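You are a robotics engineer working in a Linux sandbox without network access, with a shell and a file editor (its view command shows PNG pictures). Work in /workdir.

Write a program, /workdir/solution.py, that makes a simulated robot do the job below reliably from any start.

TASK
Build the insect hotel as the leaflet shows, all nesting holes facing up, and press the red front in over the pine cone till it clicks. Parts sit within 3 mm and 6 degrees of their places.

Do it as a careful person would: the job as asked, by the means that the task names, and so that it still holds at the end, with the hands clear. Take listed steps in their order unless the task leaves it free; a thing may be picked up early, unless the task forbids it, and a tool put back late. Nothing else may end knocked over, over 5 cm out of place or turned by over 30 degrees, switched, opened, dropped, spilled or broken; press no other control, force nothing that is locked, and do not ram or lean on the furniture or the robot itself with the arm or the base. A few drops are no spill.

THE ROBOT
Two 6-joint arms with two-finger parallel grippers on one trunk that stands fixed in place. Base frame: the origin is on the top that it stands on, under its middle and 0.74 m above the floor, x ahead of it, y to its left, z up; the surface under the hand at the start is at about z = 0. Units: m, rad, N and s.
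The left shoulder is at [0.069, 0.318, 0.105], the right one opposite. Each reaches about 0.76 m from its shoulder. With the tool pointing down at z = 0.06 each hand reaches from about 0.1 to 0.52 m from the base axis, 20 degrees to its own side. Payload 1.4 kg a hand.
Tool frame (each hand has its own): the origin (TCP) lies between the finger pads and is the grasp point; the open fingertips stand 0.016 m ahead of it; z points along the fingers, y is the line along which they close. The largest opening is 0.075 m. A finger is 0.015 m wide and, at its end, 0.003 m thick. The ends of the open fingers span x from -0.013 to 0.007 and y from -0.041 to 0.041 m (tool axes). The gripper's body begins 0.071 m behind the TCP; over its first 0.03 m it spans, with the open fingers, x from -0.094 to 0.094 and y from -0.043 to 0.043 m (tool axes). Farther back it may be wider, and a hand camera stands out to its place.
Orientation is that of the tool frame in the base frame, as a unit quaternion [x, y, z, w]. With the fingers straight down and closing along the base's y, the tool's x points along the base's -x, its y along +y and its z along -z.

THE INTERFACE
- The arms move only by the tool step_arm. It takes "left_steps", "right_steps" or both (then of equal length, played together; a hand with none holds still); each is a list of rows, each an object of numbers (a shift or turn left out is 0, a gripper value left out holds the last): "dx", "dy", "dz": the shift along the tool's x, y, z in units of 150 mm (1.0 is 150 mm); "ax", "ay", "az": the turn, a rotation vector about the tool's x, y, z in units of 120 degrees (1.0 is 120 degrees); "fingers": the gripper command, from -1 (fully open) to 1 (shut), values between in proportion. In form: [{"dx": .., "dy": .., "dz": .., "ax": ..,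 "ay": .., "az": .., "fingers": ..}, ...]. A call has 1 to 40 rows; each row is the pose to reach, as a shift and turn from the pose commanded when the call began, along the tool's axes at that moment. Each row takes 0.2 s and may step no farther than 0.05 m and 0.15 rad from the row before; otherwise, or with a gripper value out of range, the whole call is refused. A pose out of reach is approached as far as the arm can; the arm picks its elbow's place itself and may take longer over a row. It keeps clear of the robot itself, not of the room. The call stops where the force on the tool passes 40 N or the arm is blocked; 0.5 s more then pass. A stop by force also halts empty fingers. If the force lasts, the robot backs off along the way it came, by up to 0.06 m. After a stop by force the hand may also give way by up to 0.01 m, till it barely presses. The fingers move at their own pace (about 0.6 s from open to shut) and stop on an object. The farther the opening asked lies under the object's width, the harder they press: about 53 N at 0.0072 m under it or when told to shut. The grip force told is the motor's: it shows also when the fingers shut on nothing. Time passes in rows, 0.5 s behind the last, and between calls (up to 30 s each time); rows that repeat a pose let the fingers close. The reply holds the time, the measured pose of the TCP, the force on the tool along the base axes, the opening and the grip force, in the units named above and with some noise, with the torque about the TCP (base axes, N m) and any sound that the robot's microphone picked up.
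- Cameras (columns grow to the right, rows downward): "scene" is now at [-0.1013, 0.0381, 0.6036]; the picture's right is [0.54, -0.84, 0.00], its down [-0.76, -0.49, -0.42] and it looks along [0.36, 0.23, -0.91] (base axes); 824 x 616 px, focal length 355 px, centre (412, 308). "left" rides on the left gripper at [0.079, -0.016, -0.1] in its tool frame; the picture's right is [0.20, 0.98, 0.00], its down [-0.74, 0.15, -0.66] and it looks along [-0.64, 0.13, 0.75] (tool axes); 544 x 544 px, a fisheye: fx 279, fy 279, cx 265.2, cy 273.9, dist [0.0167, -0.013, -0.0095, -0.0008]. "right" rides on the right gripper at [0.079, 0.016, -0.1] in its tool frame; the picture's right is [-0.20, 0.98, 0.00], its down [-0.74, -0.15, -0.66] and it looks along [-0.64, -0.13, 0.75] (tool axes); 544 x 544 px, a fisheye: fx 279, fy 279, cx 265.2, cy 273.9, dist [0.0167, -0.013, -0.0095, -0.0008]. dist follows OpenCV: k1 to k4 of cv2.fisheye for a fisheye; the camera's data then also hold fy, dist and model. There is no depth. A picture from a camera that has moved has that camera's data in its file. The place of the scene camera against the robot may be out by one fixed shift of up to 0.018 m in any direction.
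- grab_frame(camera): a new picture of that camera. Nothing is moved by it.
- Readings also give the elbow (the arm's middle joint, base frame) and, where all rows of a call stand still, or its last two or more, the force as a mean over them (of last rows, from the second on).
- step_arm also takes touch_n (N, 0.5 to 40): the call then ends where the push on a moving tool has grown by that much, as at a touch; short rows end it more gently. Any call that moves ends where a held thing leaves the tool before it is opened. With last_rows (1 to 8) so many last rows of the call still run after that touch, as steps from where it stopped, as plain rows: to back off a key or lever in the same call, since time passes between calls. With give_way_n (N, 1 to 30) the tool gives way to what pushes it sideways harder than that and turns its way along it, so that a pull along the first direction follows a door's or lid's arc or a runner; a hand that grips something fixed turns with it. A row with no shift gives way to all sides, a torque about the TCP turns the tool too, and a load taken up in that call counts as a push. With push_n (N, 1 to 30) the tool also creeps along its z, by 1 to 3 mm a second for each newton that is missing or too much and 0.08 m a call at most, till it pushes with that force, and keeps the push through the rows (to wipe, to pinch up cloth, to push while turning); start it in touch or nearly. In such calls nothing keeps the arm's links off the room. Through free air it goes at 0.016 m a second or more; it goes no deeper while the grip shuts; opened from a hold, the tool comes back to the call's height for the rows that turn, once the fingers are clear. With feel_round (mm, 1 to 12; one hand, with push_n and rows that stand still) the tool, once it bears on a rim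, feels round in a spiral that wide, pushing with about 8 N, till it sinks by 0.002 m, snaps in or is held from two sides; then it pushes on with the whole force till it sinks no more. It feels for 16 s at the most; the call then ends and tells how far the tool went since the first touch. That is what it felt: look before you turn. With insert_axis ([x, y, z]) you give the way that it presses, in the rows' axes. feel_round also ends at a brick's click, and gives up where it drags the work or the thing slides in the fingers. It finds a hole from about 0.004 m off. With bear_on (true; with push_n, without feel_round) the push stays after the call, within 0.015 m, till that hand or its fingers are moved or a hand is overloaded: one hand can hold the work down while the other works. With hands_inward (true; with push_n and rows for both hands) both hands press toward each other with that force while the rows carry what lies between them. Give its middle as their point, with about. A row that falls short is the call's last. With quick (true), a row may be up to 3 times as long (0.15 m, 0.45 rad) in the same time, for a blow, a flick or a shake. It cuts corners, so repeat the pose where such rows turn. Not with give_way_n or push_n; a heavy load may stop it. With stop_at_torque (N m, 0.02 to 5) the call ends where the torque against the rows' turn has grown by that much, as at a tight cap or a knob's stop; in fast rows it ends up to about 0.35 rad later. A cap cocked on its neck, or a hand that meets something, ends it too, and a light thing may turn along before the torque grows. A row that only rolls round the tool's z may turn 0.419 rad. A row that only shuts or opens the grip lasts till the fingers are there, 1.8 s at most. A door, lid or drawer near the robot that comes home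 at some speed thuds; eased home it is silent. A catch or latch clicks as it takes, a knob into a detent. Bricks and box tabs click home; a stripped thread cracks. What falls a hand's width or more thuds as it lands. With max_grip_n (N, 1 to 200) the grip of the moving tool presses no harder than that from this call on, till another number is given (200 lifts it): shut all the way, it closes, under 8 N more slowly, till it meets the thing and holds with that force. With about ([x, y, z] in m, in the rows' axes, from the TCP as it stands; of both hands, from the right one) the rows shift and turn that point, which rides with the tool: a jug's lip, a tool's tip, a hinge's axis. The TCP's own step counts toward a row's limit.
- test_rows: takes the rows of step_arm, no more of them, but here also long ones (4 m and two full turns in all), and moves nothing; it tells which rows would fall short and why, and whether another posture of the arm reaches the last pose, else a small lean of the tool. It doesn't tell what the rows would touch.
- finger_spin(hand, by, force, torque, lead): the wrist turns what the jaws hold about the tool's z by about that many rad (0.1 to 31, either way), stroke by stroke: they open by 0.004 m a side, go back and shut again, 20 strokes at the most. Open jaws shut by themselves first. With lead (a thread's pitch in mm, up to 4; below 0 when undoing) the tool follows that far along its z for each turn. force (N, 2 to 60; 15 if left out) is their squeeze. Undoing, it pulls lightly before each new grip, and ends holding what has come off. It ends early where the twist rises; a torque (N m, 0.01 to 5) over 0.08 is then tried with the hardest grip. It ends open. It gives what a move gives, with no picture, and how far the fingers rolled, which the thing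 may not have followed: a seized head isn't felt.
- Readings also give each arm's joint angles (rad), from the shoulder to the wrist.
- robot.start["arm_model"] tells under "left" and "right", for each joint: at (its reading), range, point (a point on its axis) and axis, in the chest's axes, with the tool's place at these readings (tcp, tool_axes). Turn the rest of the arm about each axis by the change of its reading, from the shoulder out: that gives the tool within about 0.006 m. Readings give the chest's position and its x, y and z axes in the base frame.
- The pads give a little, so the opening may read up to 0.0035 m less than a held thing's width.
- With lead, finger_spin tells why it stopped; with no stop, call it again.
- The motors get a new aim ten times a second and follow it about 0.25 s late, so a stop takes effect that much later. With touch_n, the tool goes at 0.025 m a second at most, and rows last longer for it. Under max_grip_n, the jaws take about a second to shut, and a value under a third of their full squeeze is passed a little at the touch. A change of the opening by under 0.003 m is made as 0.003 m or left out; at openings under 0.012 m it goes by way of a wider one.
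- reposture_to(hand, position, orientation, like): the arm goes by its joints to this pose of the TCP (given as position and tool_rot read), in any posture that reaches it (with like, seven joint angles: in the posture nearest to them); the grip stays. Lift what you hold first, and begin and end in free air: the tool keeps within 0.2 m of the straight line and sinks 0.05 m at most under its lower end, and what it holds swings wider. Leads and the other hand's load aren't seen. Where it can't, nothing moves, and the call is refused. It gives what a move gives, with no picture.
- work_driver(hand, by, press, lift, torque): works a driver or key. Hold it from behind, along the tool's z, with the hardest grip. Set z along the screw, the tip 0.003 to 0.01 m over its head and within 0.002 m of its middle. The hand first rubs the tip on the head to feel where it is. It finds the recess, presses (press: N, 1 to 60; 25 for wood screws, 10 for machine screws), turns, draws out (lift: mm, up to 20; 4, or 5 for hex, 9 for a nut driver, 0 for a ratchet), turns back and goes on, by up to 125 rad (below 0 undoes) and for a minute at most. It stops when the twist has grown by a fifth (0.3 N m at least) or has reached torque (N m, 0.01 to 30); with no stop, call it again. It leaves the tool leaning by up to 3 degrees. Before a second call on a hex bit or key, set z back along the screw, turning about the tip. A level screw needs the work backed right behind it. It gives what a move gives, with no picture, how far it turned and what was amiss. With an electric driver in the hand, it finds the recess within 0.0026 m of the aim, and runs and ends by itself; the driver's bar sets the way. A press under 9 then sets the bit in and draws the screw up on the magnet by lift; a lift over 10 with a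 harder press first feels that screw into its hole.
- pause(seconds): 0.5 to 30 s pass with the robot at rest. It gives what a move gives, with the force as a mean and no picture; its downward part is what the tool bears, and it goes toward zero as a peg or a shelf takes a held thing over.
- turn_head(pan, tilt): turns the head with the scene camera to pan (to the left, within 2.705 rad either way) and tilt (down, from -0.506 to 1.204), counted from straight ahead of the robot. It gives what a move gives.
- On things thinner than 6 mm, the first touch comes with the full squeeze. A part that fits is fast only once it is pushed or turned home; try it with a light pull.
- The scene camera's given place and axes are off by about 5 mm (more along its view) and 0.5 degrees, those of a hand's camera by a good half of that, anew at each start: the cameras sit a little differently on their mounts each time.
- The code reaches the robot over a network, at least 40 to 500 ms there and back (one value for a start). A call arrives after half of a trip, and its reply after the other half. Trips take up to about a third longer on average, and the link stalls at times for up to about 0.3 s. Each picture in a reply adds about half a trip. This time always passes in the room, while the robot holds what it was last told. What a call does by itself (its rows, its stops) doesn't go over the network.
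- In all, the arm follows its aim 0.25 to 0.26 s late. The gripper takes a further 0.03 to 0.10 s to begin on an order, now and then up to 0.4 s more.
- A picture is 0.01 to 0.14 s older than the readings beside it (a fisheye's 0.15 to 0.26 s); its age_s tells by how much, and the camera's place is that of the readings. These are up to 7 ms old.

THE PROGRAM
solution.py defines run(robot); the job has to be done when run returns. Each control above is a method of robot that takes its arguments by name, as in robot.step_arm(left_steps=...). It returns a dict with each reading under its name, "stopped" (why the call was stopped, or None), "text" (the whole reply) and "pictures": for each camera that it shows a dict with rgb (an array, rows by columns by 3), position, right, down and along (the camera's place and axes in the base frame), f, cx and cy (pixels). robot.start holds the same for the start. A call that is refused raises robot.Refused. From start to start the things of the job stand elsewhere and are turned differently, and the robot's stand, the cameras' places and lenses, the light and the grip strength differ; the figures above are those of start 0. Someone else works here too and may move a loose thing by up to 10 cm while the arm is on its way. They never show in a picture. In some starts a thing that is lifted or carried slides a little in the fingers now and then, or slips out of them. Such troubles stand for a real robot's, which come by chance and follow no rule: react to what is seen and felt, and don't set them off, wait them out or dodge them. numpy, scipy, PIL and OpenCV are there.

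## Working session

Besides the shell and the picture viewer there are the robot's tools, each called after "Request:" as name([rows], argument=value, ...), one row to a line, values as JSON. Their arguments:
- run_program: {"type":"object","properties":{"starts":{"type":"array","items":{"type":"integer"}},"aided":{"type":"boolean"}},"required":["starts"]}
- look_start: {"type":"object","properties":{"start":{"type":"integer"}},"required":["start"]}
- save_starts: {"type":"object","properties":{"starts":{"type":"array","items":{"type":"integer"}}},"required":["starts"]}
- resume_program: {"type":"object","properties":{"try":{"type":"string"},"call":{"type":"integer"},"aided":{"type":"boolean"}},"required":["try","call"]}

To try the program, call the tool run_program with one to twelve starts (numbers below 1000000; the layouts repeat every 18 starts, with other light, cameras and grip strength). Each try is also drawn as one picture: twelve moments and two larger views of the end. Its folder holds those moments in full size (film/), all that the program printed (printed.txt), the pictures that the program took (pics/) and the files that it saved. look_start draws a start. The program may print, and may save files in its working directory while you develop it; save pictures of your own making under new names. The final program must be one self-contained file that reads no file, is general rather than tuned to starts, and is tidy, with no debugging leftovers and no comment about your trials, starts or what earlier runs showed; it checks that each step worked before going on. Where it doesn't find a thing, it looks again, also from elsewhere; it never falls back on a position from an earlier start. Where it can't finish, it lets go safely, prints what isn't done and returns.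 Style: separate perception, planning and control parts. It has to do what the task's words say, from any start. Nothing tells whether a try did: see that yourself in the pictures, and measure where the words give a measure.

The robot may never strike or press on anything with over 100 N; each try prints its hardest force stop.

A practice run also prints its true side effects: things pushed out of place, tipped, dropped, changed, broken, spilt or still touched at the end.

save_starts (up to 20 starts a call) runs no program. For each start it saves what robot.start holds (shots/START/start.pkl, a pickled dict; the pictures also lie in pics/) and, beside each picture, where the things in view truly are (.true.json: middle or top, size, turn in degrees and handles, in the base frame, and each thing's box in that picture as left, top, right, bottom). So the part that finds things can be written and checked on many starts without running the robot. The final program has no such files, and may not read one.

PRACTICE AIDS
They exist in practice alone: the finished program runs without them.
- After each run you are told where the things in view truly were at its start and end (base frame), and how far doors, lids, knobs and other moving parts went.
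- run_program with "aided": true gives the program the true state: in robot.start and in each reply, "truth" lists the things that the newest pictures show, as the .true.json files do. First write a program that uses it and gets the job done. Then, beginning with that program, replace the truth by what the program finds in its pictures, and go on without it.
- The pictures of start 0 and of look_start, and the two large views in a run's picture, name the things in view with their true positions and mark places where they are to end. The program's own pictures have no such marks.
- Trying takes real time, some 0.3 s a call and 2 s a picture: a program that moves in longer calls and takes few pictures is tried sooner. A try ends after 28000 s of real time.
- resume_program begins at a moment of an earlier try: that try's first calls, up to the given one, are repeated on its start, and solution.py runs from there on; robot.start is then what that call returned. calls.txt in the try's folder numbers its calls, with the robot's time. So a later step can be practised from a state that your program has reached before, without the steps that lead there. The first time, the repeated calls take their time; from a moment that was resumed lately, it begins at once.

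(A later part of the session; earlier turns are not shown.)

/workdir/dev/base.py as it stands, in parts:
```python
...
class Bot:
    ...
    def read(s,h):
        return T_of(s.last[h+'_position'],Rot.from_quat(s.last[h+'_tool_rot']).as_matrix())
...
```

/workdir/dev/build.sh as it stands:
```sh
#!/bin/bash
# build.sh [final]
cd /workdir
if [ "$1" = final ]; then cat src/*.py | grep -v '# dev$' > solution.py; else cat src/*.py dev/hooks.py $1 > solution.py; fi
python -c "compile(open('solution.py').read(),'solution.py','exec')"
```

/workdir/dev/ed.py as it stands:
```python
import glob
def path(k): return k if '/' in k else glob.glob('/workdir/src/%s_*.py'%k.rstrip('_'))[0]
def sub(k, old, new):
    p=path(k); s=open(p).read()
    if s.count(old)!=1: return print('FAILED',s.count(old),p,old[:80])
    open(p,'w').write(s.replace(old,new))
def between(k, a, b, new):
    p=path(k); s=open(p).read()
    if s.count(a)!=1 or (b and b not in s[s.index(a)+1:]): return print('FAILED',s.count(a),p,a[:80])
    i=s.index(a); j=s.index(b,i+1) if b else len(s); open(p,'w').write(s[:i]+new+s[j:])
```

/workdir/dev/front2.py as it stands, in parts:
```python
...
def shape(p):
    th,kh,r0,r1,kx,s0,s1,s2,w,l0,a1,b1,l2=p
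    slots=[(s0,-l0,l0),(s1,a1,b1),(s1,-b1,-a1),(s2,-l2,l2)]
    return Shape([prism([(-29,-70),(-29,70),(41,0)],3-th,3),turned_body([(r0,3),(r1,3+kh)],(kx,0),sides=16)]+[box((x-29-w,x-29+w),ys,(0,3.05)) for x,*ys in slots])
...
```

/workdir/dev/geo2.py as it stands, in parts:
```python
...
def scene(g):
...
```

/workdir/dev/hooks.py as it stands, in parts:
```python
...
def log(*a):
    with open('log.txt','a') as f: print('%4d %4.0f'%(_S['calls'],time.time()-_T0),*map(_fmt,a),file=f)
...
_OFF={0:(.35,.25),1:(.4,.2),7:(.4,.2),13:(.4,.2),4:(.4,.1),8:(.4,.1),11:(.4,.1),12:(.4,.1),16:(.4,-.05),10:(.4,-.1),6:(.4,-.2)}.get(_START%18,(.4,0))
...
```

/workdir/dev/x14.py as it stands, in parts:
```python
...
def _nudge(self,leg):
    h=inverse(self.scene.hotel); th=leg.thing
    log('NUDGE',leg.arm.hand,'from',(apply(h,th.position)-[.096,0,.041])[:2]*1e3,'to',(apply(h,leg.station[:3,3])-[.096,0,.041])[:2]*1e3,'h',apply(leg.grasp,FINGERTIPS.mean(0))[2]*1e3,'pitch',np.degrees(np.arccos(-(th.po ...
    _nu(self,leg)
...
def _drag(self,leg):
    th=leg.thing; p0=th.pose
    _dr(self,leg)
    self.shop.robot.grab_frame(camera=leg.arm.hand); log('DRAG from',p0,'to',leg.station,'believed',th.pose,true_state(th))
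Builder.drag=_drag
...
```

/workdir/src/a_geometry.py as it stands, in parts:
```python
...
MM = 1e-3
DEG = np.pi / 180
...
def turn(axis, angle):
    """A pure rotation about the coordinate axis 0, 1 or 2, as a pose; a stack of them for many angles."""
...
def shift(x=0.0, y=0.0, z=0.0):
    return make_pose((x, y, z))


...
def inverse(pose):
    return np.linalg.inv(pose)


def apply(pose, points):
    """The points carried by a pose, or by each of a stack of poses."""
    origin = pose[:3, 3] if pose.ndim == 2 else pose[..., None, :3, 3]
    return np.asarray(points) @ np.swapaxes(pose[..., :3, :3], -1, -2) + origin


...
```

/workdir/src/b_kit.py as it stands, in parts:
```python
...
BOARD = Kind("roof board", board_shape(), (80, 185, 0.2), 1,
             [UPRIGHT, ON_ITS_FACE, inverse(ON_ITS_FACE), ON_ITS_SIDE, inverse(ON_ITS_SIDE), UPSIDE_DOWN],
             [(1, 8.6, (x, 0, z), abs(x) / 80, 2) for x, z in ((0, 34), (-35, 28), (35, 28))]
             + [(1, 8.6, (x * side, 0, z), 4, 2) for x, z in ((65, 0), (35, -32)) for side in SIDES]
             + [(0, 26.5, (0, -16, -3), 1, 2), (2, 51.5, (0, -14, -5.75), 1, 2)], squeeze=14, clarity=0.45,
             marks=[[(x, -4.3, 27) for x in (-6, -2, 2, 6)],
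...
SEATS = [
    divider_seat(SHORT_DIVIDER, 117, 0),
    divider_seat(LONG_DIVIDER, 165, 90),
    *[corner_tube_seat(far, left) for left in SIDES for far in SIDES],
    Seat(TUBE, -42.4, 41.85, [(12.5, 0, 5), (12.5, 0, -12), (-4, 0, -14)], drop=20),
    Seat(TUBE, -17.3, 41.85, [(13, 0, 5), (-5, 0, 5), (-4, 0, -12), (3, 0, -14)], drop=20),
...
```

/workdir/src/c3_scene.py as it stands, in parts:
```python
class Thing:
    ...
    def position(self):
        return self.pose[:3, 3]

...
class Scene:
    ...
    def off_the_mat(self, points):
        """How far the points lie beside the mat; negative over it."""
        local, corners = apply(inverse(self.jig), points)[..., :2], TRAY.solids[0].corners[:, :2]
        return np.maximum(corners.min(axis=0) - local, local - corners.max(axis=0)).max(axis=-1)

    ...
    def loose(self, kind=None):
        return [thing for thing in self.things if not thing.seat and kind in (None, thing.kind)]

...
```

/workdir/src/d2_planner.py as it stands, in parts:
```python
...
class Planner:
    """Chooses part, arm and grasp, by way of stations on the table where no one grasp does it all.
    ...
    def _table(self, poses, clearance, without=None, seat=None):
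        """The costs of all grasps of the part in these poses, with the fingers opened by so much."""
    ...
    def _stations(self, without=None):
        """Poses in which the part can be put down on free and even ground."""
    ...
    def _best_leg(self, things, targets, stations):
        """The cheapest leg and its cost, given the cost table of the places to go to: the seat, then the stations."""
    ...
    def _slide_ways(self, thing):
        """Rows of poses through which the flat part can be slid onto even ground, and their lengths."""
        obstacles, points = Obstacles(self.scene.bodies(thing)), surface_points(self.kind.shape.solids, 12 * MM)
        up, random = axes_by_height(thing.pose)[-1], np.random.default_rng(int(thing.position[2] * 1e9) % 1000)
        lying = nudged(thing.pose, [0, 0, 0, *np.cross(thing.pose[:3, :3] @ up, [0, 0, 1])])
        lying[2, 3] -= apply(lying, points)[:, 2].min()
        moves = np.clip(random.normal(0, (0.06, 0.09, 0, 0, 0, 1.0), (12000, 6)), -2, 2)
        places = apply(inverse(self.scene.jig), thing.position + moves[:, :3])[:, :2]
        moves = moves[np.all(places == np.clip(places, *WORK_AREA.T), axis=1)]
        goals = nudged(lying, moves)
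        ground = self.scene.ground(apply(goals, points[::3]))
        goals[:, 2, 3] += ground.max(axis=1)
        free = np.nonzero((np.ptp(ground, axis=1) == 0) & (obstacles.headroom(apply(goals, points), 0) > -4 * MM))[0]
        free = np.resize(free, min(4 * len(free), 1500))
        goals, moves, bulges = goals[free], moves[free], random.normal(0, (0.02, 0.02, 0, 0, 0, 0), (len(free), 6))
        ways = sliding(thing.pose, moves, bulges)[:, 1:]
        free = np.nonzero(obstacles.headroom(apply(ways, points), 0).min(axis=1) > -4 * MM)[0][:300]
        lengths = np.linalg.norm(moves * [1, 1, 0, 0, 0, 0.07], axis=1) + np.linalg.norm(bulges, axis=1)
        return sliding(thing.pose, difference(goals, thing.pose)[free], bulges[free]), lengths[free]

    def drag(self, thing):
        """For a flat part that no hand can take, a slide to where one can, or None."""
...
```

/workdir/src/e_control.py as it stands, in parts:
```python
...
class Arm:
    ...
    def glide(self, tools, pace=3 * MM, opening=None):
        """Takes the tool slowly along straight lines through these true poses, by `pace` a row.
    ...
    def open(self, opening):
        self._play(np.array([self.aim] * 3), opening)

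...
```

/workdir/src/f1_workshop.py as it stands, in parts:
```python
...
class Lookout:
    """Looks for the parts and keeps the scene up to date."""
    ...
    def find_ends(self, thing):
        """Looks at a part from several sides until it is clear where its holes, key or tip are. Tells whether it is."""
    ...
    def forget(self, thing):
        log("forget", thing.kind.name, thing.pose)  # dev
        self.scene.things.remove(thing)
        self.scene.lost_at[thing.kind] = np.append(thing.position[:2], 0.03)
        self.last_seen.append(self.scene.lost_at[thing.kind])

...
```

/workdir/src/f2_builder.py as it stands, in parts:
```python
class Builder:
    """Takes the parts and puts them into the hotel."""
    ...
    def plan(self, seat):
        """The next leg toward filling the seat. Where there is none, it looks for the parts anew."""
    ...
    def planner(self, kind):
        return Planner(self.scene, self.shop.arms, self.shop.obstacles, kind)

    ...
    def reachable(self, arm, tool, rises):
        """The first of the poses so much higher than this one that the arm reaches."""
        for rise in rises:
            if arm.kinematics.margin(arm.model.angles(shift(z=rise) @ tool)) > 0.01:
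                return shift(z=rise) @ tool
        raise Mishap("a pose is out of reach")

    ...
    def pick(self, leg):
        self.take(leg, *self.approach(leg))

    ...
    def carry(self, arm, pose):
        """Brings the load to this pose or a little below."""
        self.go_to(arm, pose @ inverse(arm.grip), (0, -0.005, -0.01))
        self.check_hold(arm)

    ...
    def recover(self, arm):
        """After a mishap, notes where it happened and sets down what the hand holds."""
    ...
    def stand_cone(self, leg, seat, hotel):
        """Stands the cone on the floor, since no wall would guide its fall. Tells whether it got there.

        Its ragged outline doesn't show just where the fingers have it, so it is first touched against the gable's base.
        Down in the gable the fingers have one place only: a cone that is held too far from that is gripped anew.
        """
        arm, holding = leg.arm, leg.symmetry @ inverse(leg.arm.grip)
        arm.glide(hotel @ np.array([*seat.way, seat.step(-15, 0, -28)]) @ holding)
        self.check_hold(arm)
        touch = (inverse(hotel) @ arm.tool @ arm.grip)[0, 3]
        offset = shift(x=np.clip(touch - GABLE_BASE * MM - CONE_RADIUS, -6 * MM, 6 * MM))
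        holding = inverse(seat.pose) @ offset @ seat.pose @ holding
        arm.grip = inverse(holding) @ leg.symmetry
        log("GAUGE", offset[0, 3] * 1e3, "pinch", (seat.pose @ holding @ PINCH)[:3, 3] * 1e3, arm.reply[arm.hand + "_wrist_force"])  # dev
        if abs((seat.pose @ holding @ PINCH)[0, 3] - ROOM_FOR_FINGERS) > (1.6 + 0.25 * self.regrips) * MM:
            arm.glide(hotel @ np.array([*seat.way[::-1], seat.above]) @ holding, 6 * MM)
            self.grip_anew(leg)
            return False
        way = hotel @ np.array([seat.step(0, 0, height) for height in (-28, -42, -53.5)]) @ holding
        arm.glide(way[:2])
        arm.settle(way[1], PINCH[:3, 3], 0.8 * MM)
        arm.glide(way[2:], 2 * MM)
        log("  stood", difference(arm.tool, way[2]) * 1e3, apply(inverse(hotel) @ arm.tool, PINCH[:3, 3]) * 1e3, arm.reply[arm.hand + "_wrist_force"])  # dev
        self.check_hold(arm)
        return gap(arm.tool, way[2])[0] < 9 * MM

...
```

```bash
cd /workdir && cat > /tmp/e.py <<'E'
exec(open('/workdir/dev/ed.py').read())
sub('d2','np.random.default_rng(int(thing.position[2] * 1e9) % 1000)','np.random.default_rng()')
sub('f2','(1.6 + 0.25 * self.regrips) * MM','(3 + 0.5 * self.regrips) * MM')
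sub('f2','a cone that is held too far from that is gripped anew.','a cone that is held far from that is gripped anew.')
E
python /tmp/e.py; cat > dev/x15.py <<'E'

PICK={s:[18] for s in range(1000)}
Lookout.misplaced_parts=lambda self:[]
_dr=Builder.drag
def _drag(self,leg):
    th=leg.thing; p0=th.pose
    _dr(self,leg)
    log('DRAG from',p0,'to',p0@leg.way[-1],'believed',th.pose)
Builder.drag=_drag
_build=Builder.build
def _b(self):
    rng=np.random.default_rng(_START); n=0
    for i in range(8):
        if n>2: break
        try:
            if n:
                n+=1; self.plan(SEATS[18]); th=[t for t in self.scene.loose(BOARD) if abs(t.pose[2,2])<.5]
                if not th: break
                th=th[0]; PL=self.planner(BOARD)
                if not th.ends_known: self.lookout.find_ends(th)
                _sg=Planner._slide_ways
                Planner._slide_ways=lambda s,t:(lambda g,l:(g[l>.08],l[l>.08]))(*_sg(s,t))
                leg=PL.drag(th); Planner._slide_ways=_sg; log('FORCED drag',leg is not None)
                if not leg: break
                self.drag(leg)
                continue
            leg=self.plan(SEATS[18]); th=leg.thing; PL=self.planner(BOARD)
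            st=PL._stations(); st=st[(st[:,2,2]>.9)&(abs(st[:,1,3]-_OFF[1])<.45)]
            fall=apply(st,[[0,-.045,0]])[:,0]; near=np.min([np.linalg.norm((fall-o.position)[:,:2],axis=1) for o in self.scene.loose() if o is not th],axis=0)
            costs=PL._table(np.array([th.pose,*st]),PL.CLEARANCES[0]); costs[:,0]=np.inf
            costs=costs+rng.uniform(0,1.0,(2,len(st)+1,1,1))+rng.uniform(0,1.0,costs.shape[-1])
            costs[:,1:]+=(3*np.clip((.12-near)/.03,0,1)+(_START%2)*2*np.clip(abs(self.scene.off_the_mat(fall))/.05,0,1))[:,None,None]
            leg=PL._best_leg([th],costs,st)[0]
            self.pick(leg); arm=leg.arm
            pose=leg.station@leg.symmetry; self.carry(arm,shift(z=25*MM)@pose)
            foot=pose@shift(z=-.0395); arm.glide([shift(z=3*MM)@foot@turn(0,22*DEG)@shift(z=.0395)@inverse(arm.grip)]); arm.held=None; arm.open(.075); log('TOPPLED',pose); n=1
            for o in self.scene.loose(BOARD):
                if o is not th: o.seat=SEATS[17]
            arm.glide([self.reachable(arm,arm.tool,np.linspace(.06,0,7))],5*MM); th.pose=pose; self.lookout.forget(th)
        except Mishap as m:
            log('MISHAP',m); self.recover(self.shop.arms[0]); self.recover(self.shop.arms[1])
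    _build(self)
Builder.build=_b
E
sed -i 's/leg.station\[:3,3\])/(th.pose@leg.way[1])[:3,3])/' dev/x14.py; sed -i "s/'to',leg.station,'believed'/'believed'/" dev/x14.py
(NN=1 timeout 550 python dev/mock.py 302 dev/x14.py /tmp/mk.py > /tmp/a.txt 2>&1 & timeout 550 python dev/mock.py 305 dev/x15.py /tmp/mk.py > /tmp/b.txt 2>&1; wait); tail -n3 /tmp/a.txt; tail -n3 /tmp/b.txt; grep -av HIT /tmp/mock/m_start302/log.txt | tail -8 | cut -c1-160;  grep -av HIT /tmp/mock/m_start305/log.txt | tail -10| cut -c1-200;  timeout 300 python dev/mock.py 311 dev/x15.py | tail -n2; grep -a "TOPP\|FORCED\|MISHAP" /tmp/mock/m_start311/log.txt | head
```

```text
mock 302 calls 165 cpu 90 bad [(0, 196), (1, 249), (2, 107), (3, 94), (4, 101), (5, 76), (6, 82), (7, 105), (8, 123), (9, 141), (10, 153), (11, 421), (12, 209), (13, 155), (14, 177), (15, 6), (16, 318), (17, 346), (18, 234)] mishaps 0 hits 17
    PL=self.planner(BOARD); g=resting_on(t,.03); goals,L=PL._slide_goals(t); print(len(g),len(goals),np.isfinite(PL._table(goals,.018,t)).any(axis=(0,2,3)).sum(),[np.isfinite(PL._costs(a,t.pose[None],t.pose@g,.03,self.shop.obstacles(a,t))).sum() for a in self.shop.arms],self.scene.robot[:3,3],self.scene.jig[:3,3],[a.model.errors[:3] for a in self.shop.arms])
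                                                         ^^^^^^^^^^^^^^^
AttributeError: 'Planner' object has no attribute '_slide_goals'. Did you mean: '_slide_ways'?
 148   85 NUDGE left from [4.0 -1.0] to [-0.00 0.00] h 3 pitch 22.3
 150   85 hotel 0.724 804 [-0.01 0.12 0.14 0.85 -0.50 -0.13] 46
 155   85   beside [1.11 0.87 1.33] [0, 0, 0] true [nan nan nan] tilt None
 160   85   nudged [0.05 -0.24 1.30] [0, 0, 0] true [nan nan nan] tilt None
 163   87 bearings left 0.961 78 [0.21 -0.09 -0.14 0.14 0.57 0.32]
 163   87 hotel 0.817 330 [-0.14 0.25 0.28 0.86 0.05 -0.44] 47
 163   87 CONE 0.2 0.833 [-0.00 0.00]  47
 165   87 end cpu 90.3 MB 366
         ~~~~^^^^^^^^^^^^^
  File "/workdir/src/f2_builder.py", line 429, in run
    Builder(shop, lookout).build()
    ~~~~~~~^^^^^^^^^^^^^^^
  File "/tmp/mk.py", line 15, in _init
    PL=self.planner(BOARD); g=resting_on(t,.03); goals,L=PL._slide_goals(t); print(len(g),len(goals),np.isfinite(PL._table(goals,.018,t)).any(axis=(0,2,3)).sum(),[np.isfinite(PL._costs(a,t.pose[None],
                                                         ^^^^^^^^^^^^^^^
AttributeError: 'Planner' object has no attribute '_slide_goals'. Did you mean: '_slide_ways'?

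  62   44 end cpu 47.8 MB 300
mock 311 calls 136 cpu 112 bad [(0, 196), (1, 249), (2, 108), (3, 105), (4, 142), (5, 120), (6, 110), (7, 132), (8, 103), (9, 101), (10, 105), (11, 562), (12, 215), (13, 217), (14, 237), (15, 187), (16, 322), (17, 111)] mishaps 0 hits 4
  88   86 TOPPLED <273.3 -285.0 51.5 yaw-60.0 lean0.0,0.0>
```

```bash
cd /workdir && sed -i '/PL._slide_goals/d' /tmp/mk.py; timeout 550 python dev/mock.py 305 dev/x15.py /tmp/mk.py | tail -n2;  grep -av HIT /tmp/mock/m_start305/log.txt | tail -10| cut -c1-200; bash dev/build.sh dev/x15.py; rm -rf bak/src_run045; cp -r src bak/src_run045
```

```text
Stopped: end. Not put in: roof board.
mock 305 calls 77 cpu 53 bad [(0, 196), (1, 249), (2, 166), (3, 172), (4, 215), (5, 220), (6, 196), (7, 191), (8, 102), (9, 126), (10, 151), (11, 379), (12, 209), (13, 297), (14, 299), (15, 165), (16, 305), (17, 337), (18, 352)] mishaps 0 hits 39
  65   49 closely roof board <119.4 60.1 11.2 yaw-45.1 lean-45.1,-44.9 LYING> 0.961 1 30 151 [-0.60 0.15 -0.13 -2.66 -1.43 -1.21] 25
  68   49 at grasp [-0.47 -0.21 0.05] 
  69   49   dragged [0.0 -0.1 -7.0 -0.3 -0.1 -0.0] [0, 0, 0]
  70   50   dragged [0.3 -0.8 -7.1 -3.2 -1.2 -0.0] [0, 0, 0]
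  71   50   dragged [0.2 0.1 -7.0 0.0 -0.0 1.1] [0, 0, 0]
  72   50   dragged [-0.0 0.0 -7.0 0.0 0.0 -0.0] [0, 0, 0]
  74   50 forget roof board <96.6 118.1 9.2 yaw-21.7 lean-21.7,-68.3 LYING>
  76   50 DRAG from <120.0 60.0 11.3 yaw-45.0 lean-45.0,-45.0 LYING> to <97.5 116.9 11.3 yaw-21.7 lean-21.7,-68.3 LYING> believed <96.6 118.1 9.2 yaw-21.7 lean-21.7,-68.3 LYING>
  76   50 GIVEN UP end
  77   50 end cpu 53.3 MB 348
```

Request:
run_program(starts=[310,311,312,313,314,315,316,317,318,319], aided=true)

```text
start 310: the program ran to its end; ended at 996 s after 310 calls; force stops 0; side effects: none; picture: runs/045_start310/film.png
truly, at the start (base frame, m): short divider middle [0.4, -0.045, 0.038], turned 0.0 degrees; long divider middle [0.4, -0.105, 0.038], turned 0.0 degrees; bamboo tube middle [0.197, 0.483, 0.034], turned -164.0 degrees; bamboo tube middle [0.17, 0.429, 0.034], turned -9.0 degrees; bamboo tube middle [0.15, 0.121, 0.034], turned 101.0 degrees; bamboo tube middle [0.188, 0.211, 0.034], turned 52.0 degrees; bamboo tube middle [0.488, 0.388, 0.046], turned -5.0 degrees; bamboo tube middle [0.404, 0.563, 0.012], turned 0.0 degrees; bamboo tube middle [0.357, 0.378, 0.046], turned 179.0 degrees; bamboo tube middle [0.305, 0.29, 0.046], turned -100.0 degrees; drilled block middle [0.168, -0.11, 0.034], turned 103.0 degrees; drilled block middle [0.18, 0.062, 0.039], turned 110.0 degrees; drilled block middle [0.257, -0.115, 0.046], turned -10.0 degrees; nesting brick middle [0.181, -0.223, 0.041], turned -10.0 degrees; reed bundle middle [0.376, 0.267, 0.046], turned 29.0 degrees; pine cone middle [0.458, 0.295, 0.033], turned -90.0 degrees
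truly, at the end (base frame, m): short divider middle [0.4, -0.045, 0.038], turned 0.0 degrees; long divider middle [0.4, -0.105, 0.038], turned 0.0 degrees; bamboo tube middle [0.17, 0.429, 0.034], turned -9.0 degrees; bamboo tube middle [0.15, 0.121, 0.034], turned 101.0 degrees; bamboo tube middle [0.188, 0.211, 0.034], turned 52.0 degrees; bamboo tube middle [0.488, 0.388, 0.046], turned -5.0 degrees; bamboo tube middle [0.404, 0.563, 0.012], turned 0.0 degrees; bamboo tube middle [0.357, 0.378, 0.046], turned 179.0 degrees; bamboo tube middle [0.305, 0.29, 0.046], turned -100.0 degrees; drilled block middle [0.168, -0.11, 0.034], turned 103.0 degrees; drilled block middle [0.18, 0.062, 0.039], turned 110.0 degrees; drilled block middle [0.257, -0.115, 0.046], turned -10.0 degrees; nesting brick middle [0.179, -0.221, 0.041], turned -10.0 degrees; reed bundle middle [0.376, 0.267, 0.046], turned 29.0 degrees; pine cone middle [0.458, 0.295, 0.033], turned -90.0 degrees; roof board middle [0.4, -0.173, 0.052], turned 0.0 degrees

start 311: the program ran to its end; ended at 2117 s after 657 calls; force stops 0; side effects: none; picture: runs/045_start311/film.png
truly, at the start (base frame, m): short divider middle [0.4, -0.145, 0.038], turned 0.0 degrees; long divider middle [0.4, -0.205, 0.038], turned 0.0 degrees; bamboo tube middle [0.165, 0.315, 0.012], turned -90.0 degrees; bamboo tube middle [0.15, 0.097, 0.034], turned -106.0 degrees; bamboo tube middle [0.173, 0.153, 0.012], turned 91.0 degrees; bamboo tube middle [0.301, 0.463, 0.012], turned -179.0 degrees; bamboo tube middle [0.305, 0.31, 0.046], turned 160.0 degrees; bamboo tube middle [0.305, 0.25, 0.046], turned -150.0 degrees; bamboo tube middle [0.305, 0.19, 0.046], turned -100.0 degrees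; drilled block middle [0.166, -0.027, 0.034], turned 60.0 degrees; drilled block middle [0.165, -0.207, 0.025], turned 93.0 degrees; drilled block middle [0.145, 0.044, 0.034], turned 104.0 degrees; nesting brick middle [0.243, -0.44, 0.025], turned 11.0 degrees; reed bundle middle [0.375, 0.199, 0.046], turned -172.0 degrees; pine cone middle [0.458, 0.195, 0.033], turned -90.0 degrees; roof board middle [0.4, -0.274, 0.052], turned 0.0 degrees
truly, at the end (base frame, m): short divider middle [0.4, -0.145, 0.038], turned 0.0 degrees; long divider middle [0.441, -0.435, 0.026], turned 30.0 degrees; bamboo tube middle [0.171, 0.4, 0.034], turned -75.0 degrees; bamboo tube middle [0.165, 0.315, 0.012], turned -90.0 degrees; bamboo tube middle [0.15, 0.097, 0.034], turned -106.0 degrees; bamboo tube middle [0.173, 0.153, 0.012], turned 91.0 degrees; bamboo tube middle [0.301, 0.463, 0.012], turned -179.0 degrees; bamboo tube middle [0.305, 0.31, 0.046], turned 160.0 degrees; bamboo tube middle [0.305, 0.25, 0.046], turned -150.0 degrees; bamboo tube middle [0.305, 0.19, 0.046], turned -100.0 degrees; drilled block middle [0.166, -0.027, 0.034], turned 60.0 degrees; drilled block middle [0.334, -0.435, 0.025], turned 150.0 degrees; drilled block middle [0.145, 0.044, 0.034], turned 104.0 degrees; nesting brick middle [0.243, -0.44, 0.025], turned 11.0 degrees; reed bundle middle [0.375, 0.199, 0.046], turned -172.0 degrees; pine cone middle [0.458, 0.195, 0.033], turned -90.0 degrees
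Stopped: every try with the roof board went wrong. Not put in: roof board.

start 312: the program ran to its end; ended at 1962 s after 619 calls; force stops 0; side effects: none; picture: runs/045_start312/film.png
truly, at the start (base frame, m): short divider middle [0.4, -0.345, 0.038], turned 0.0 degrees; long divider middle [0.4, -0.405, 0.038], turned 0.0 degrees; bamboo tube middle [0.166, 0.201, 0.012], turned 91.0 degrees; bamboo tube middle [0.193, 0.147, 0.034], turned 140.0 degrees; bamboo tube middle [0.172, 0.067, 0.012], turned -86.0 degrees; bamboo tube middle [0.145, -0.079, 0.034], turned 90.0 degrees; bamboo tube middle [0.298, 0.218, 0.046], turned 97.0 degrees; bamboo tube middle [0.393, 0.123, 0.046], turned -161.0 degrees; bamboo tube middle [0.403, 0.071, 0.046], turned 84.0 degrees; bamboo tube middle [0.305, -0.01, 0.046], turned -100.0 degrees; drilled block middle [0.278, -0.381, 0.046], turned 52.0 degrees; drilled block middle [0.165, -0.46, 0.034], turned 33.0 degrees; drilled block middle [0.189, -0.169, 0.034], turned -170.0 degrees; nesting brick middle [0.217, -0.575, 0.046], turned 168.0 degrees; reed bundle middle [0.387, 0.003, 0.046], turned 82.0 degrees; pine cone middle [0.461, 0.019, 0.033], turned 91.0 degrees
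truly, at the end (base frame, m): short divider middle [0.4, -0.344, 0.038], turned 0.0 degrees; long divider middle [0.4, -0.405, 0.038], turned 0.0 degrees; bamboo tube middle [0.166, 0.201, 0.012], turned 91.0 degrees; bamboo tube middle [0.193, 0.147, 0.034], turned 140.0 degrees; bamboo tube middle [0.172, 0.067, 0.012], turned -86.0 degrees; bamboo tube middle [0.145, -0.079, 0.034], turned 90.0 degrees; bamboo tube middle [0.298, 0.218, 0.046], turned 97.0 degrees; bamboo tube middle [0.393, 0.123, 0.046], turned -161.0 degrees; bamboo tube middle [0.403, 0.071, 0.046], turned 84.0 degrees; bamboo tube middle [0.305, -0.01, 0.046], turned -100.0 degrees; drilled block middle [0.278, -0.381, 0.046], turned 52.0 degrees; drilled block middle [0.165, -0.46, 0.034], turned 33.0 degrees; drilled block middle [0.189, -0.169, 0.034], turned -170.0 degrees; nesting brick middle [0.217, -0.575, 0.046], turned 168.0 degrees; reed bundle middle [0.387, 0.003, 0.046], turned 83.0 degrees; pine cone middle [0.461, 0.019, 0.033], turned 91.0 degrees
Stopped: every try with the roof board went wrong. Not put in: roof board.

start 313: the program ran to its end; ended at 1295 s after 373 calls; force stops 0; side effects: none; picture: runs/045_start313/film.png
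truly, at the start (base frame, m): short divider middle [0.4, 0.055, 0.038], turned 0.0 degrees; long divider middle [0.4, -0.005, 0.038], turned 0.0 degrees; bamboo tube middle [0.245, 0.57, 0.046], turned -90.0 degrees; bamboo tube middle [0.189, 0.577, 0.034], turned 83.0 degrees; bamboo tube middle [0.212, 0.361, 0.046], turned -50.0 degrees; bamboo tube middle [0.158, 0.432, 0.034], turned 146.0 degrees; bamboo tube middle [0.277, 0.664, 0.012], turned -177.0 degrees; bamboo tube middle [0.536, 0.557, 0.012], turned -90.0 degrees; bamboo tube middle [0.288, 0.344, 0.046], turned 21.0 degrees; bamboo tube middle [0.305, 0.39, 0.046], turned -100.0 degrees; drilled block middle [0.154, 0.213, 0.034], turned 153.0 degrees; drilled block middle [0.248, 0.057, 0.046], turned -111.0 degrees; drilled block middle [0.161, 0.077, 0.034], turned 140.0 degrees; nesting brick middle [0.174, -0.08, 0.04], turned -132.0 degrees; reed bundle middle [0.373, 0.364, 0.046], turned -122.0 degrees; pine cone middle [0.458, 0.395, 0.033], turned -90.0 degrees
truly, at the end (base frame, m): short divider middle [0.401, 0.055, 0.038], turned 0.0 degrees; long divider middle [0.401, -0.005, 0.038], turned 0.0 degrees; bamboo tube middle [0.245, 0.57, 0.046], turned -90.0 degrees; bamboo tube middle [0.189, 0.577, 0.034], turned 83.0 degrees; bamboo tube middle [0.212, 0.361, 0.046], turned -50.0 degrees; bamboo tube middle [0.158, 0.432, 0.034], turned 146.0 degrees; bamboo tube middle [0.277, 0.664, 0.012], turned -177.0 degrees; bamboo tube middle [0.536, 0.557, 0.012], turned -90.0 degrees; bamboo tube middle [0.288, 0.344, 0.046], turned 21.0 degrees; bamboo tube middle [0.305, 0.39, 0.046], turned -100.0 degrees; drilled block middle [0.154, 0.213, 0.034], turned 153.0 degrees;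 drilled block middle [0.249, 0.057, 0.046], turned -111.0 degrees; drilled block middle [0.161, 0.077, 0.034], turned 140.0 degrees; nesting brick middle [0.174, -0.08, 0.04], turned -131.0 degrees; reed bundle middle [0.373, 0.364, 0.046], turned -122.0 degrees; pine cone middle [0.458, 0.395, 0.033], turned -90.0 degrees

start 314: the program ran to its end; ended at 1289 s after 389 calls; force stops 0; side effects: none; picture: runs/045_start314/film.png
truly, at the start (base frame, m): short divider middle [0.4, -0.045, 0.038], turned 0.0 degrees; long divider middle [0.4, -0.105, 0.038], turned 0.0 degrees; bamboo tube middle [0.145, 0.446, 0.034], turned 9.0 degrees; bamboo tube middle [0.224, 0.508, 0.046], turned 1.0 degrees; bamboo tube middle [0.162, 0.235, 0.012], turned -92.0 degrees; bamboo tube middle [0.286, 0.504, 0.046], turned -15.0 degrees; bamboo tube middle [0.375, 0.518, 0.046], turned 165.0 degrees; bamboo tube middle [0.305, 0.35, 0.046], turned -150.0 degrees; bamboo tube middle [0.305, 0.29, 0.046], turned -100.0 degrees; drilled block middle [0.17, 0.115, 0.034], turned -149.0 degrees; drilled block middle [0.16, 0.017, 0.034], turned -15.0 degrees; drilled block middle [0.179, -0.06, 0.034], turned -33.0 degrees; nesting brick middle [0.257, -0.178, 0.046], turned -94.0 degrees; reed bundle middle [0.385, 0.29, 0.046], turned -90.0 degrees; pine cone middle [0.477, 0.309, 0.033], turned 56.0 degrees; roof board middle [0.4, -0.174, 0.052], turned 0.0 degrees
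truly, at the end (base frame, m): short divider middle [0.4, -0.045, 0.038], turned 0.0 degrees; long divider middle [0.4, -0.105, 0.038], turned 0.0 degrees; bamboo tube middle [0.196, 0.371, 0.034], turned -157.0 degrees; bamboo tube middle [0.162, 0.235, 0.012], turned -92.0 degrees; bamboo tube middle [0.286, 0.504, 0.046], turned -15.0 degrees; bamboo tube middle [0.375, 0.518, 0.046], turned 165.0 degrees; bamboo tube middle [0.305, 0.35, 0.046], turned -150.0 degrees; bamboo tube middle [0.305, 0.29, 0.046], turned -100.0 degrees; drilled block middle [0.17, 0.115, 0.034], turned -149.0 degrees; drilled block middle [0.16, 0.017, 0.034], turned -15.0 degrees; drilled block middle [0.441, 0.189, 0.046], turned -1.0 degrees; nesting brick middle [0.257, -0.178, 0.046], turned -94.0 degrees; reed bundle middle [0.385, 0.29, 0.046], turned -90.0 degrees; pine cone middle [0.477, 0.309, 0.033], turned 56.0 degrees; roof board middle [0.4, -0.174, 0.052], turned 0.0 degrees; roof board middle [0.401, 0.066, 0.053], turned -135.0 degrees

start 315: the program ran to its end; ended at 1940 s after 586 calls; force stops 0; side effects: none; picture: runs/045_start315/film.png
truly, at the start (base frame, m): short divider middle [0.4, -0.145, 0.038], turned 0.0 degrees; long divider middle [0.4, -0.205, 0.038], turned 0.0 degrees; bamboo tube middle [0.162, 0.331, 0.034], turned -35.0 degrees; bamboo tube middle [0.184, 0.417, 0.034], turned 123.0 degrees; bamboo tube middle [0.181, 0.127, 0.034], turned 43.0 degrees; bamboo tube middle [0.15, 0.051, 0.034], turned -150.0 degrees; bamboo tube middle [0.337, 0.417, 0.046], turned -172.0 degrees; bamboo tube middle [0.34, 0.323, 0.046], turned -129.0 degrees; bamboo tube middle [0.305, 0.25, 0.046], turned -150.0 degrees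; bamboo tube middle [0.305, 0.19, 0.046], turned -100.0 degrees; drilled block middle [0.156, 0.197, 0.012], turned 98.0 degrees; drilled block middle [0.173, -0.258, 0.034], turned 57.0 degrees; drilled block middle [0.182, -0.06, 0.034], turned 7.0 degrees; nesting brick middle [0.213, -0.377, 0.046], turned 161.0 degrees; reed bundle middle [0.369, 0.157, 0.046], turned -38.0 degrees; pine cone middle [0.458, 0.195, 0.033], turned -90.0 degrees
truly, at the end (base frame, m): short divider middle [0.401, -0.144, 0.038], turned 0.0 degrees; long divider middle [0.4, -0.203, 0.038], turned 0.0 degrees; bamboo tube middle [0.162, 0.331, 0.034], turned -35.0 degrees; bamboo tube middle [0.184, 0.417, 0.034], turned 123.0 degrees; bamboo tube middle [0.181, 0.127, 0.034], turned 43.0 degrees; bamboo tube middle [0.15, 0.051, 0.034], turned -150.0 degrees; bamboo tube middle [0.337, 0.417, 0.046], turned -172.0 degrees; bamboo tube middle [0.34, 0.323, 0.046], turned -129.0 degrees; bamboo tube middle [0.305, 0.25, 0.046], turned -150.0 degrees; bamboo tube middle [0.305, 0.19, 0.046], turned -100.0 degrees; drilled block middle [0.156, 0.197, 0.012], turned 98.0 degrees; drilled block middle [0.173, -0.258, 0.034], turned 57.0 degrees; drilled block middle [0.182, -0.06, 0.034], turned 7.0 degrees; nesting brick middle [0.213, -0.377, 0.046], turned 161.0 degrees; reed bundle middle [0.369, 0.157, 0.046], turned -38.0 degrees; pine cone middle [0.458, 0.195, 0.033], turned -90.0 degrees

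start 316: the program ran to its end; ended at 862 s after 291 calls; force stops 0; side effects: none; picture: runs/045_start316/film.png
truly, at the start (base frame, m): short divider middle [0.4, -0.245, 0.038], turned 0.0 degrees; long divider middle [0.4, -0.305, 0.038], turned 0.0 degrees; bamboo tube middle [0.189, 0.237, 0.034], turned -43.0 degrees; bamboo tube middle [0.17, 0.286, 0.012], turned -88.0 degrees; bamboo tube middle [0.149, 0.051, 0.034], turned 94.0 degrees; bamboo tube middle [0.195, 0.156, 0.034], turned 73.0 degrees; bamboo tube middle [0.305, 0.27, 0.046], turned 110.0 degrees; bamboo tube middle [0.292, 0.369, 0.012], turned -179.0 degrees; bamboo tube middle [0.305, 0.15, 0.046], turned -150.0 degrees; bamboo tube middle [0.305, 0.09, 0.046], turned -100.0 degrees; drilled block middle [0.282, -0.214, 0.046], turned 8.0 degrees; drilled block middle [0.158, -0.1, 0.034], turned 2.0 degrees; drilled block middle [0.19, -0.205, 0.034], turned 163.0 degrees; nesting brick middle [0.168, -0.439, 0.039], turned -121.0 degrees; reed bundle middle [0.385, 0.09, 0.046], turned -90.0 degrees; pine cone middle [0.468, 0.055, 0.033], turned 19.0 degrees
truly, at the end (base frame, m): short divider middle [0.4, -0.245, 0.038], turned 0.0 degrees; long divider middle [0.4, -0.305, 0.038], turned 0.0 degrees; bamboo tube middle [0.189, 0.237, 0.034], turned -43.0 degrees; bamboo tube middle [0.17, 0.286, 0.012], turned -88.0 degrees; bamboo tube middle [0.149, 0.051, 0.034], turned 94.0 degrees; bamboo tube middle [0.195, 0.156, 0.034], turned 73.0 degrees; bamboo tube middle [0.305, 0.27, 0.046], turned 110.0 degrees; bamboo tube middle [0.292, 0.369, 0.012], turned -179.0 degrees; bamboo tube middle [0.305, 0.15, 0.046], turned -150.0 degrees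; bamboo tube middle [0.305, 0.09, 0.046], turned -100.0 degrees; drilled block middle [0.282, -0.214, 0.046], turned 8.0 degrees; drilled block middle [0.158, -0.1, 0.034], turned 2.0 degrees; drilled block middle [0.19, -0.205, 0.034], turned 163.0 degrees; nesting brick middle [0.168, -0.439, 0.039], turned -121.0 degrees; reed bundle middle [0.385, 0.09, 0.046], turned -90.0 degrees; pine cone middle [0.468, 0.055, 0.033], turned 19.0 degrees

start 317: the program ran to its end; ended at 1693 s after 454 calls; force stops 0; side effects: none; picture: runs/045_start317/film.png
truly, at the start (base frame, m): short divider middle [0.4, -0.045, 0.038], turned 0.0 degrees; long divider middle [0.4, -0.105, 0.038], turned 0.0 degrees; bamboo tube middle [0.161, 0.442, 0.012], turned -89.0 degrees; bamboo tube middle [0.171, 0.555, 0.012], turned 49.0 degrees; bamboo tube middle [0.161, 0.35, 0.012], turned 90.0 degrees; bamboo tube middle [0.163, 0.018, 0.034], turned 27.0 degrees; bamboo tube middle [0.522, 0.385, 0.023], turned 94.0 degrees; bamboo tube middle [0.305, 0.41, 0.046], turned 160.0 degrees; bamboo tube middle [0.342, 0.352, 0.046], turned -156.0 degrees; bamboo tube middle [0.307, 0.249, 0.046], turned 72.0 degrees; drilled block middle [0.148, -0.075, 0.034], turned 176.0 degrees; drilled block middle [0.167, -0.162, 0.034], turned 93.0 degrees; drilled block middle [0.284, -0.159, 0.046], turned -135.0 degrees; nesting brick middle [0.217, -0.258, 0.046], turned 7.0 degrees; reed bundle middle [0.385, 0.29, 0.046], turned -90.0 degrees; pine cone middle [0.458, 0.295, 0.033], turned -90.0 degrees
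truly, at the end (base frame, m): short divider middle [0.4, -0.045, 0.038], turned 0.0 degrees; long divider middle [0.4, -0.105, 0.038], turned 0.0 degrees; bamboo tube middle [0.161, 0.442, 0.012], turned -89.0 degrees; bamboo tube middle [0.171, 0.555, 0.012], turned 49.0 degrees; bamboo tube middle [0.161, 0.35, 0.012], turned 90.0 degrees; bamboo tube middle [0.41, 0.205, 0.046], turned 109.0 degrees; bamboo tube middle [0.522, 0.385, 0.023], turned 94.0 degrees; bamboo tube middle [0.305, 0.41, 0.046], turned 160.0 degrees; bamboo tube middle [0.342, 0.352, 0.046], turned -156.0 degrees; bamboo tube middle [0.307, 0.249, 0.046], turned 72.0 degrees; drilled block middle [0.148, -0.075, 0.034], turned 176.0 degrees; drilled block middle [0.167, -0.162, 0.034], turned 93.0 degrees; drilled block middle [0.284, -0.159, 0.046], turned -135.0 degrees; nesting brick middle [0.217, -0.258, 0.046], turned 7.0 degrees; reed bundle middle [0.385, 0.29, 0.046], turned -90.0 degrees; pine cone middle [0.458, 0.295, 0.033], turned -90.0 degrees
Stopped: no roof board is to be found within reach. Not put in: roof board.

start 318: the program ran to its end; ended at 1361 s after 408 calls; force stops 0; side effects: none; picture: runs/045_start318/film.png
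truly, at the start (base frame, m): short divider middle [0.4, -0.045, 0.038], turned 0.0 degrees; long divider middle [0.4, -0.105, 0.038], turned 0.0 degrees; bamboo tube middle [0.153, 0.438, 0.034], turned 31.0 degrees; bamboo tube middle [0.273, 0.572, 0.012], turned 179.0 degrees; bamboo tube middle [0.174, 0.153, 0.034], turned 171.0 degrees; bamboo tube middle [0.197, 0.04, 0.034], turned 42.0 degrees; bamboo tube middle [0.336, 0.507, 0.046], turned 7.0 degrees; bamboo tube middle [0.433, 0.564, 0.012], turned 0.0 degrees; bamboo tube middle [0.341, 0.365, 0.046], turned 38.0 degrees; bamboo tube middle [0.305, 0.29, 0.046], turned -100.0 degrees; drilled block middle [0.177, -0.079, 0.039], turned 111.0 degrees; drilled block middle [0.153, 0.085, 0.034], turned -179.0 degrees; drilled block middle [0.279, -0.054, 0.046], turned 166.0 degrees; nesting brick middle [0.146, -0.257, 0.025], turned 79.0 degrees; reed bundle middle [0.385, 0.29, 0.046], turned -90.0 degrees; pine cone middle [0.454, 0.256, 0.033], turned -126.0 degrees
truly, at the end (base frame, m): short divider middle [0.4, -0.045, 0.038], turned 0.0 degrees; long divider middle [0.4, -0.105, 0.038], turned 0.0 degrees; bamboo tube middle [0.153, 0.438, 0.034], turned 31.0 degrees; bamboo tube middle [0.273, 0.572, 0.012], turned 179.0 degrees; bamboo tube middle [0.174, 0.153, 0.034], turned 171.0 degrees; bamboo tube middle [0.197, 0.04, 0.034], turned 43.0 degrees; bamboo tube middle [0.336, 0.507, 0.046], turned 7.0 degrees; bamboo tube middle [0.433, 0.564, 0.012], turned 0.0 degrees; bamboo tube middle [0.341, 0.365, 0.046], turned 38.0 degrees; bamboo tube middle [0.305, 0.29, 0.046], turned -100.0 degrees; drilled block middle [0.177, -0.079, 0.039], turned 111.0 degrees; drilled block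 middle [0.138, 0.115, 0.034], turned 179.0 degrees; drilled block middle [0.279, -0.054, 0.046], turned 166.0 degrees; nesting brick middle [0.468, -0.35, 0.025], turned -119.0 degrees; reed bundle middle [0.385, 0.29, 0.046], turned -90.0 degrees; pine cone middle [0.454, 0.256, 0.033], turned -126.0 degrees

start 319: the program ran to its end; ended at 1039 s after 328 calls; force stops 0; side effects: none; picture: runs/045_start319/film.png
truly, at the start (base frame, m): short divider middle [0.4, 0.055, 0.038], turned 0.0 degrees; long divider middle [0.4, -0.005, 0.038], turned 0.0 degrees; bamboo tube middle [0.168, 0.614, 0.034], turned 31.0 degrees; bamboo tube middle [0.177, 0.527, 0.034], turned 51.0 degrees; bamboo tube middle [0.173, 0.425, 0.034], turned 93.0 degrees; bamboo tube middle [0.187, 0.182, 0.034], turned 163.0 degrees; bamboo tube middle [0.35, 0.52, 0.046], turned -119.0 degrees; bamboo tube middle [0.486, 0.493, 0.046], turned -33.0 degrees; bamboo tube middle [0.305, 0.45, 0.046], turned -150.0 degrees; bamboo tube middle [0.305, 0.39, 0.046], turned -100.0 degrees; drilled block middle [0.156, -0.055, 0.034], turned -44.0 degrees; drilled block middle [0.181, 0.031, 0.034], turned 52.0 degrees; drilled block middle [0.247, 0.051, 0.046], turned -134.0 degrees; nesting brick middle [0.272, -0.168, 0.046], turned -167.0 degrees; reed bundle middle [0.389, 0.406, 0.046], turned -154.0 degrees; pine cone middle [0.458, 0.395, 0.033], turned -90.0 degrees
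truly, at the end (base frame, m): short divider middle [0.4, 0.055, 0.038], turned 0.0 degrees; long divider middle [0.4, -0.005, 0.038], turned 0.0 degrees; bamboo tube middle [0.177, 0.527, 0.034], turned 51.0 degrees; bamboo tube middle [0.173, 0.425, 0.034], turned 93.0 degrees; bamboo tube middle [0.187, 0.182, 0.034], turned 163.0 degrees; bamboo tube middle [0.35, 0.52, 0.046], turned -119.0 degrees; bamboo tube middle [0.486, 0.493, 0.046], turned -33.0 degrees; bamboo tube middle [0.305, 0.45, 0.046], turned -150.0 degrees; bamboo tube middle [0.305, 0.39, 0.046], turned -100.0 degrees; drilled block middle [0.29, 0.08, 0.046], turned 90.0 degrees; drilled block middle [0.181, 0.031, 0.034], turned 52.0 degrees; drilled block middle [0.247, 0.051, 0.046], turned -134.0 degrees; nesting brick middle [0.273, -0.055, 0.046], turned -30.0 degrees; reed bundle middle [0.389, 0.406, 0.046], turned -154.0 degrees; pine cone middle [0.458, 0.395, 0.033], turned -90.0 degrees; roof board middle [0.4, -0.074, 0.052], turned 0.0 degrees
```

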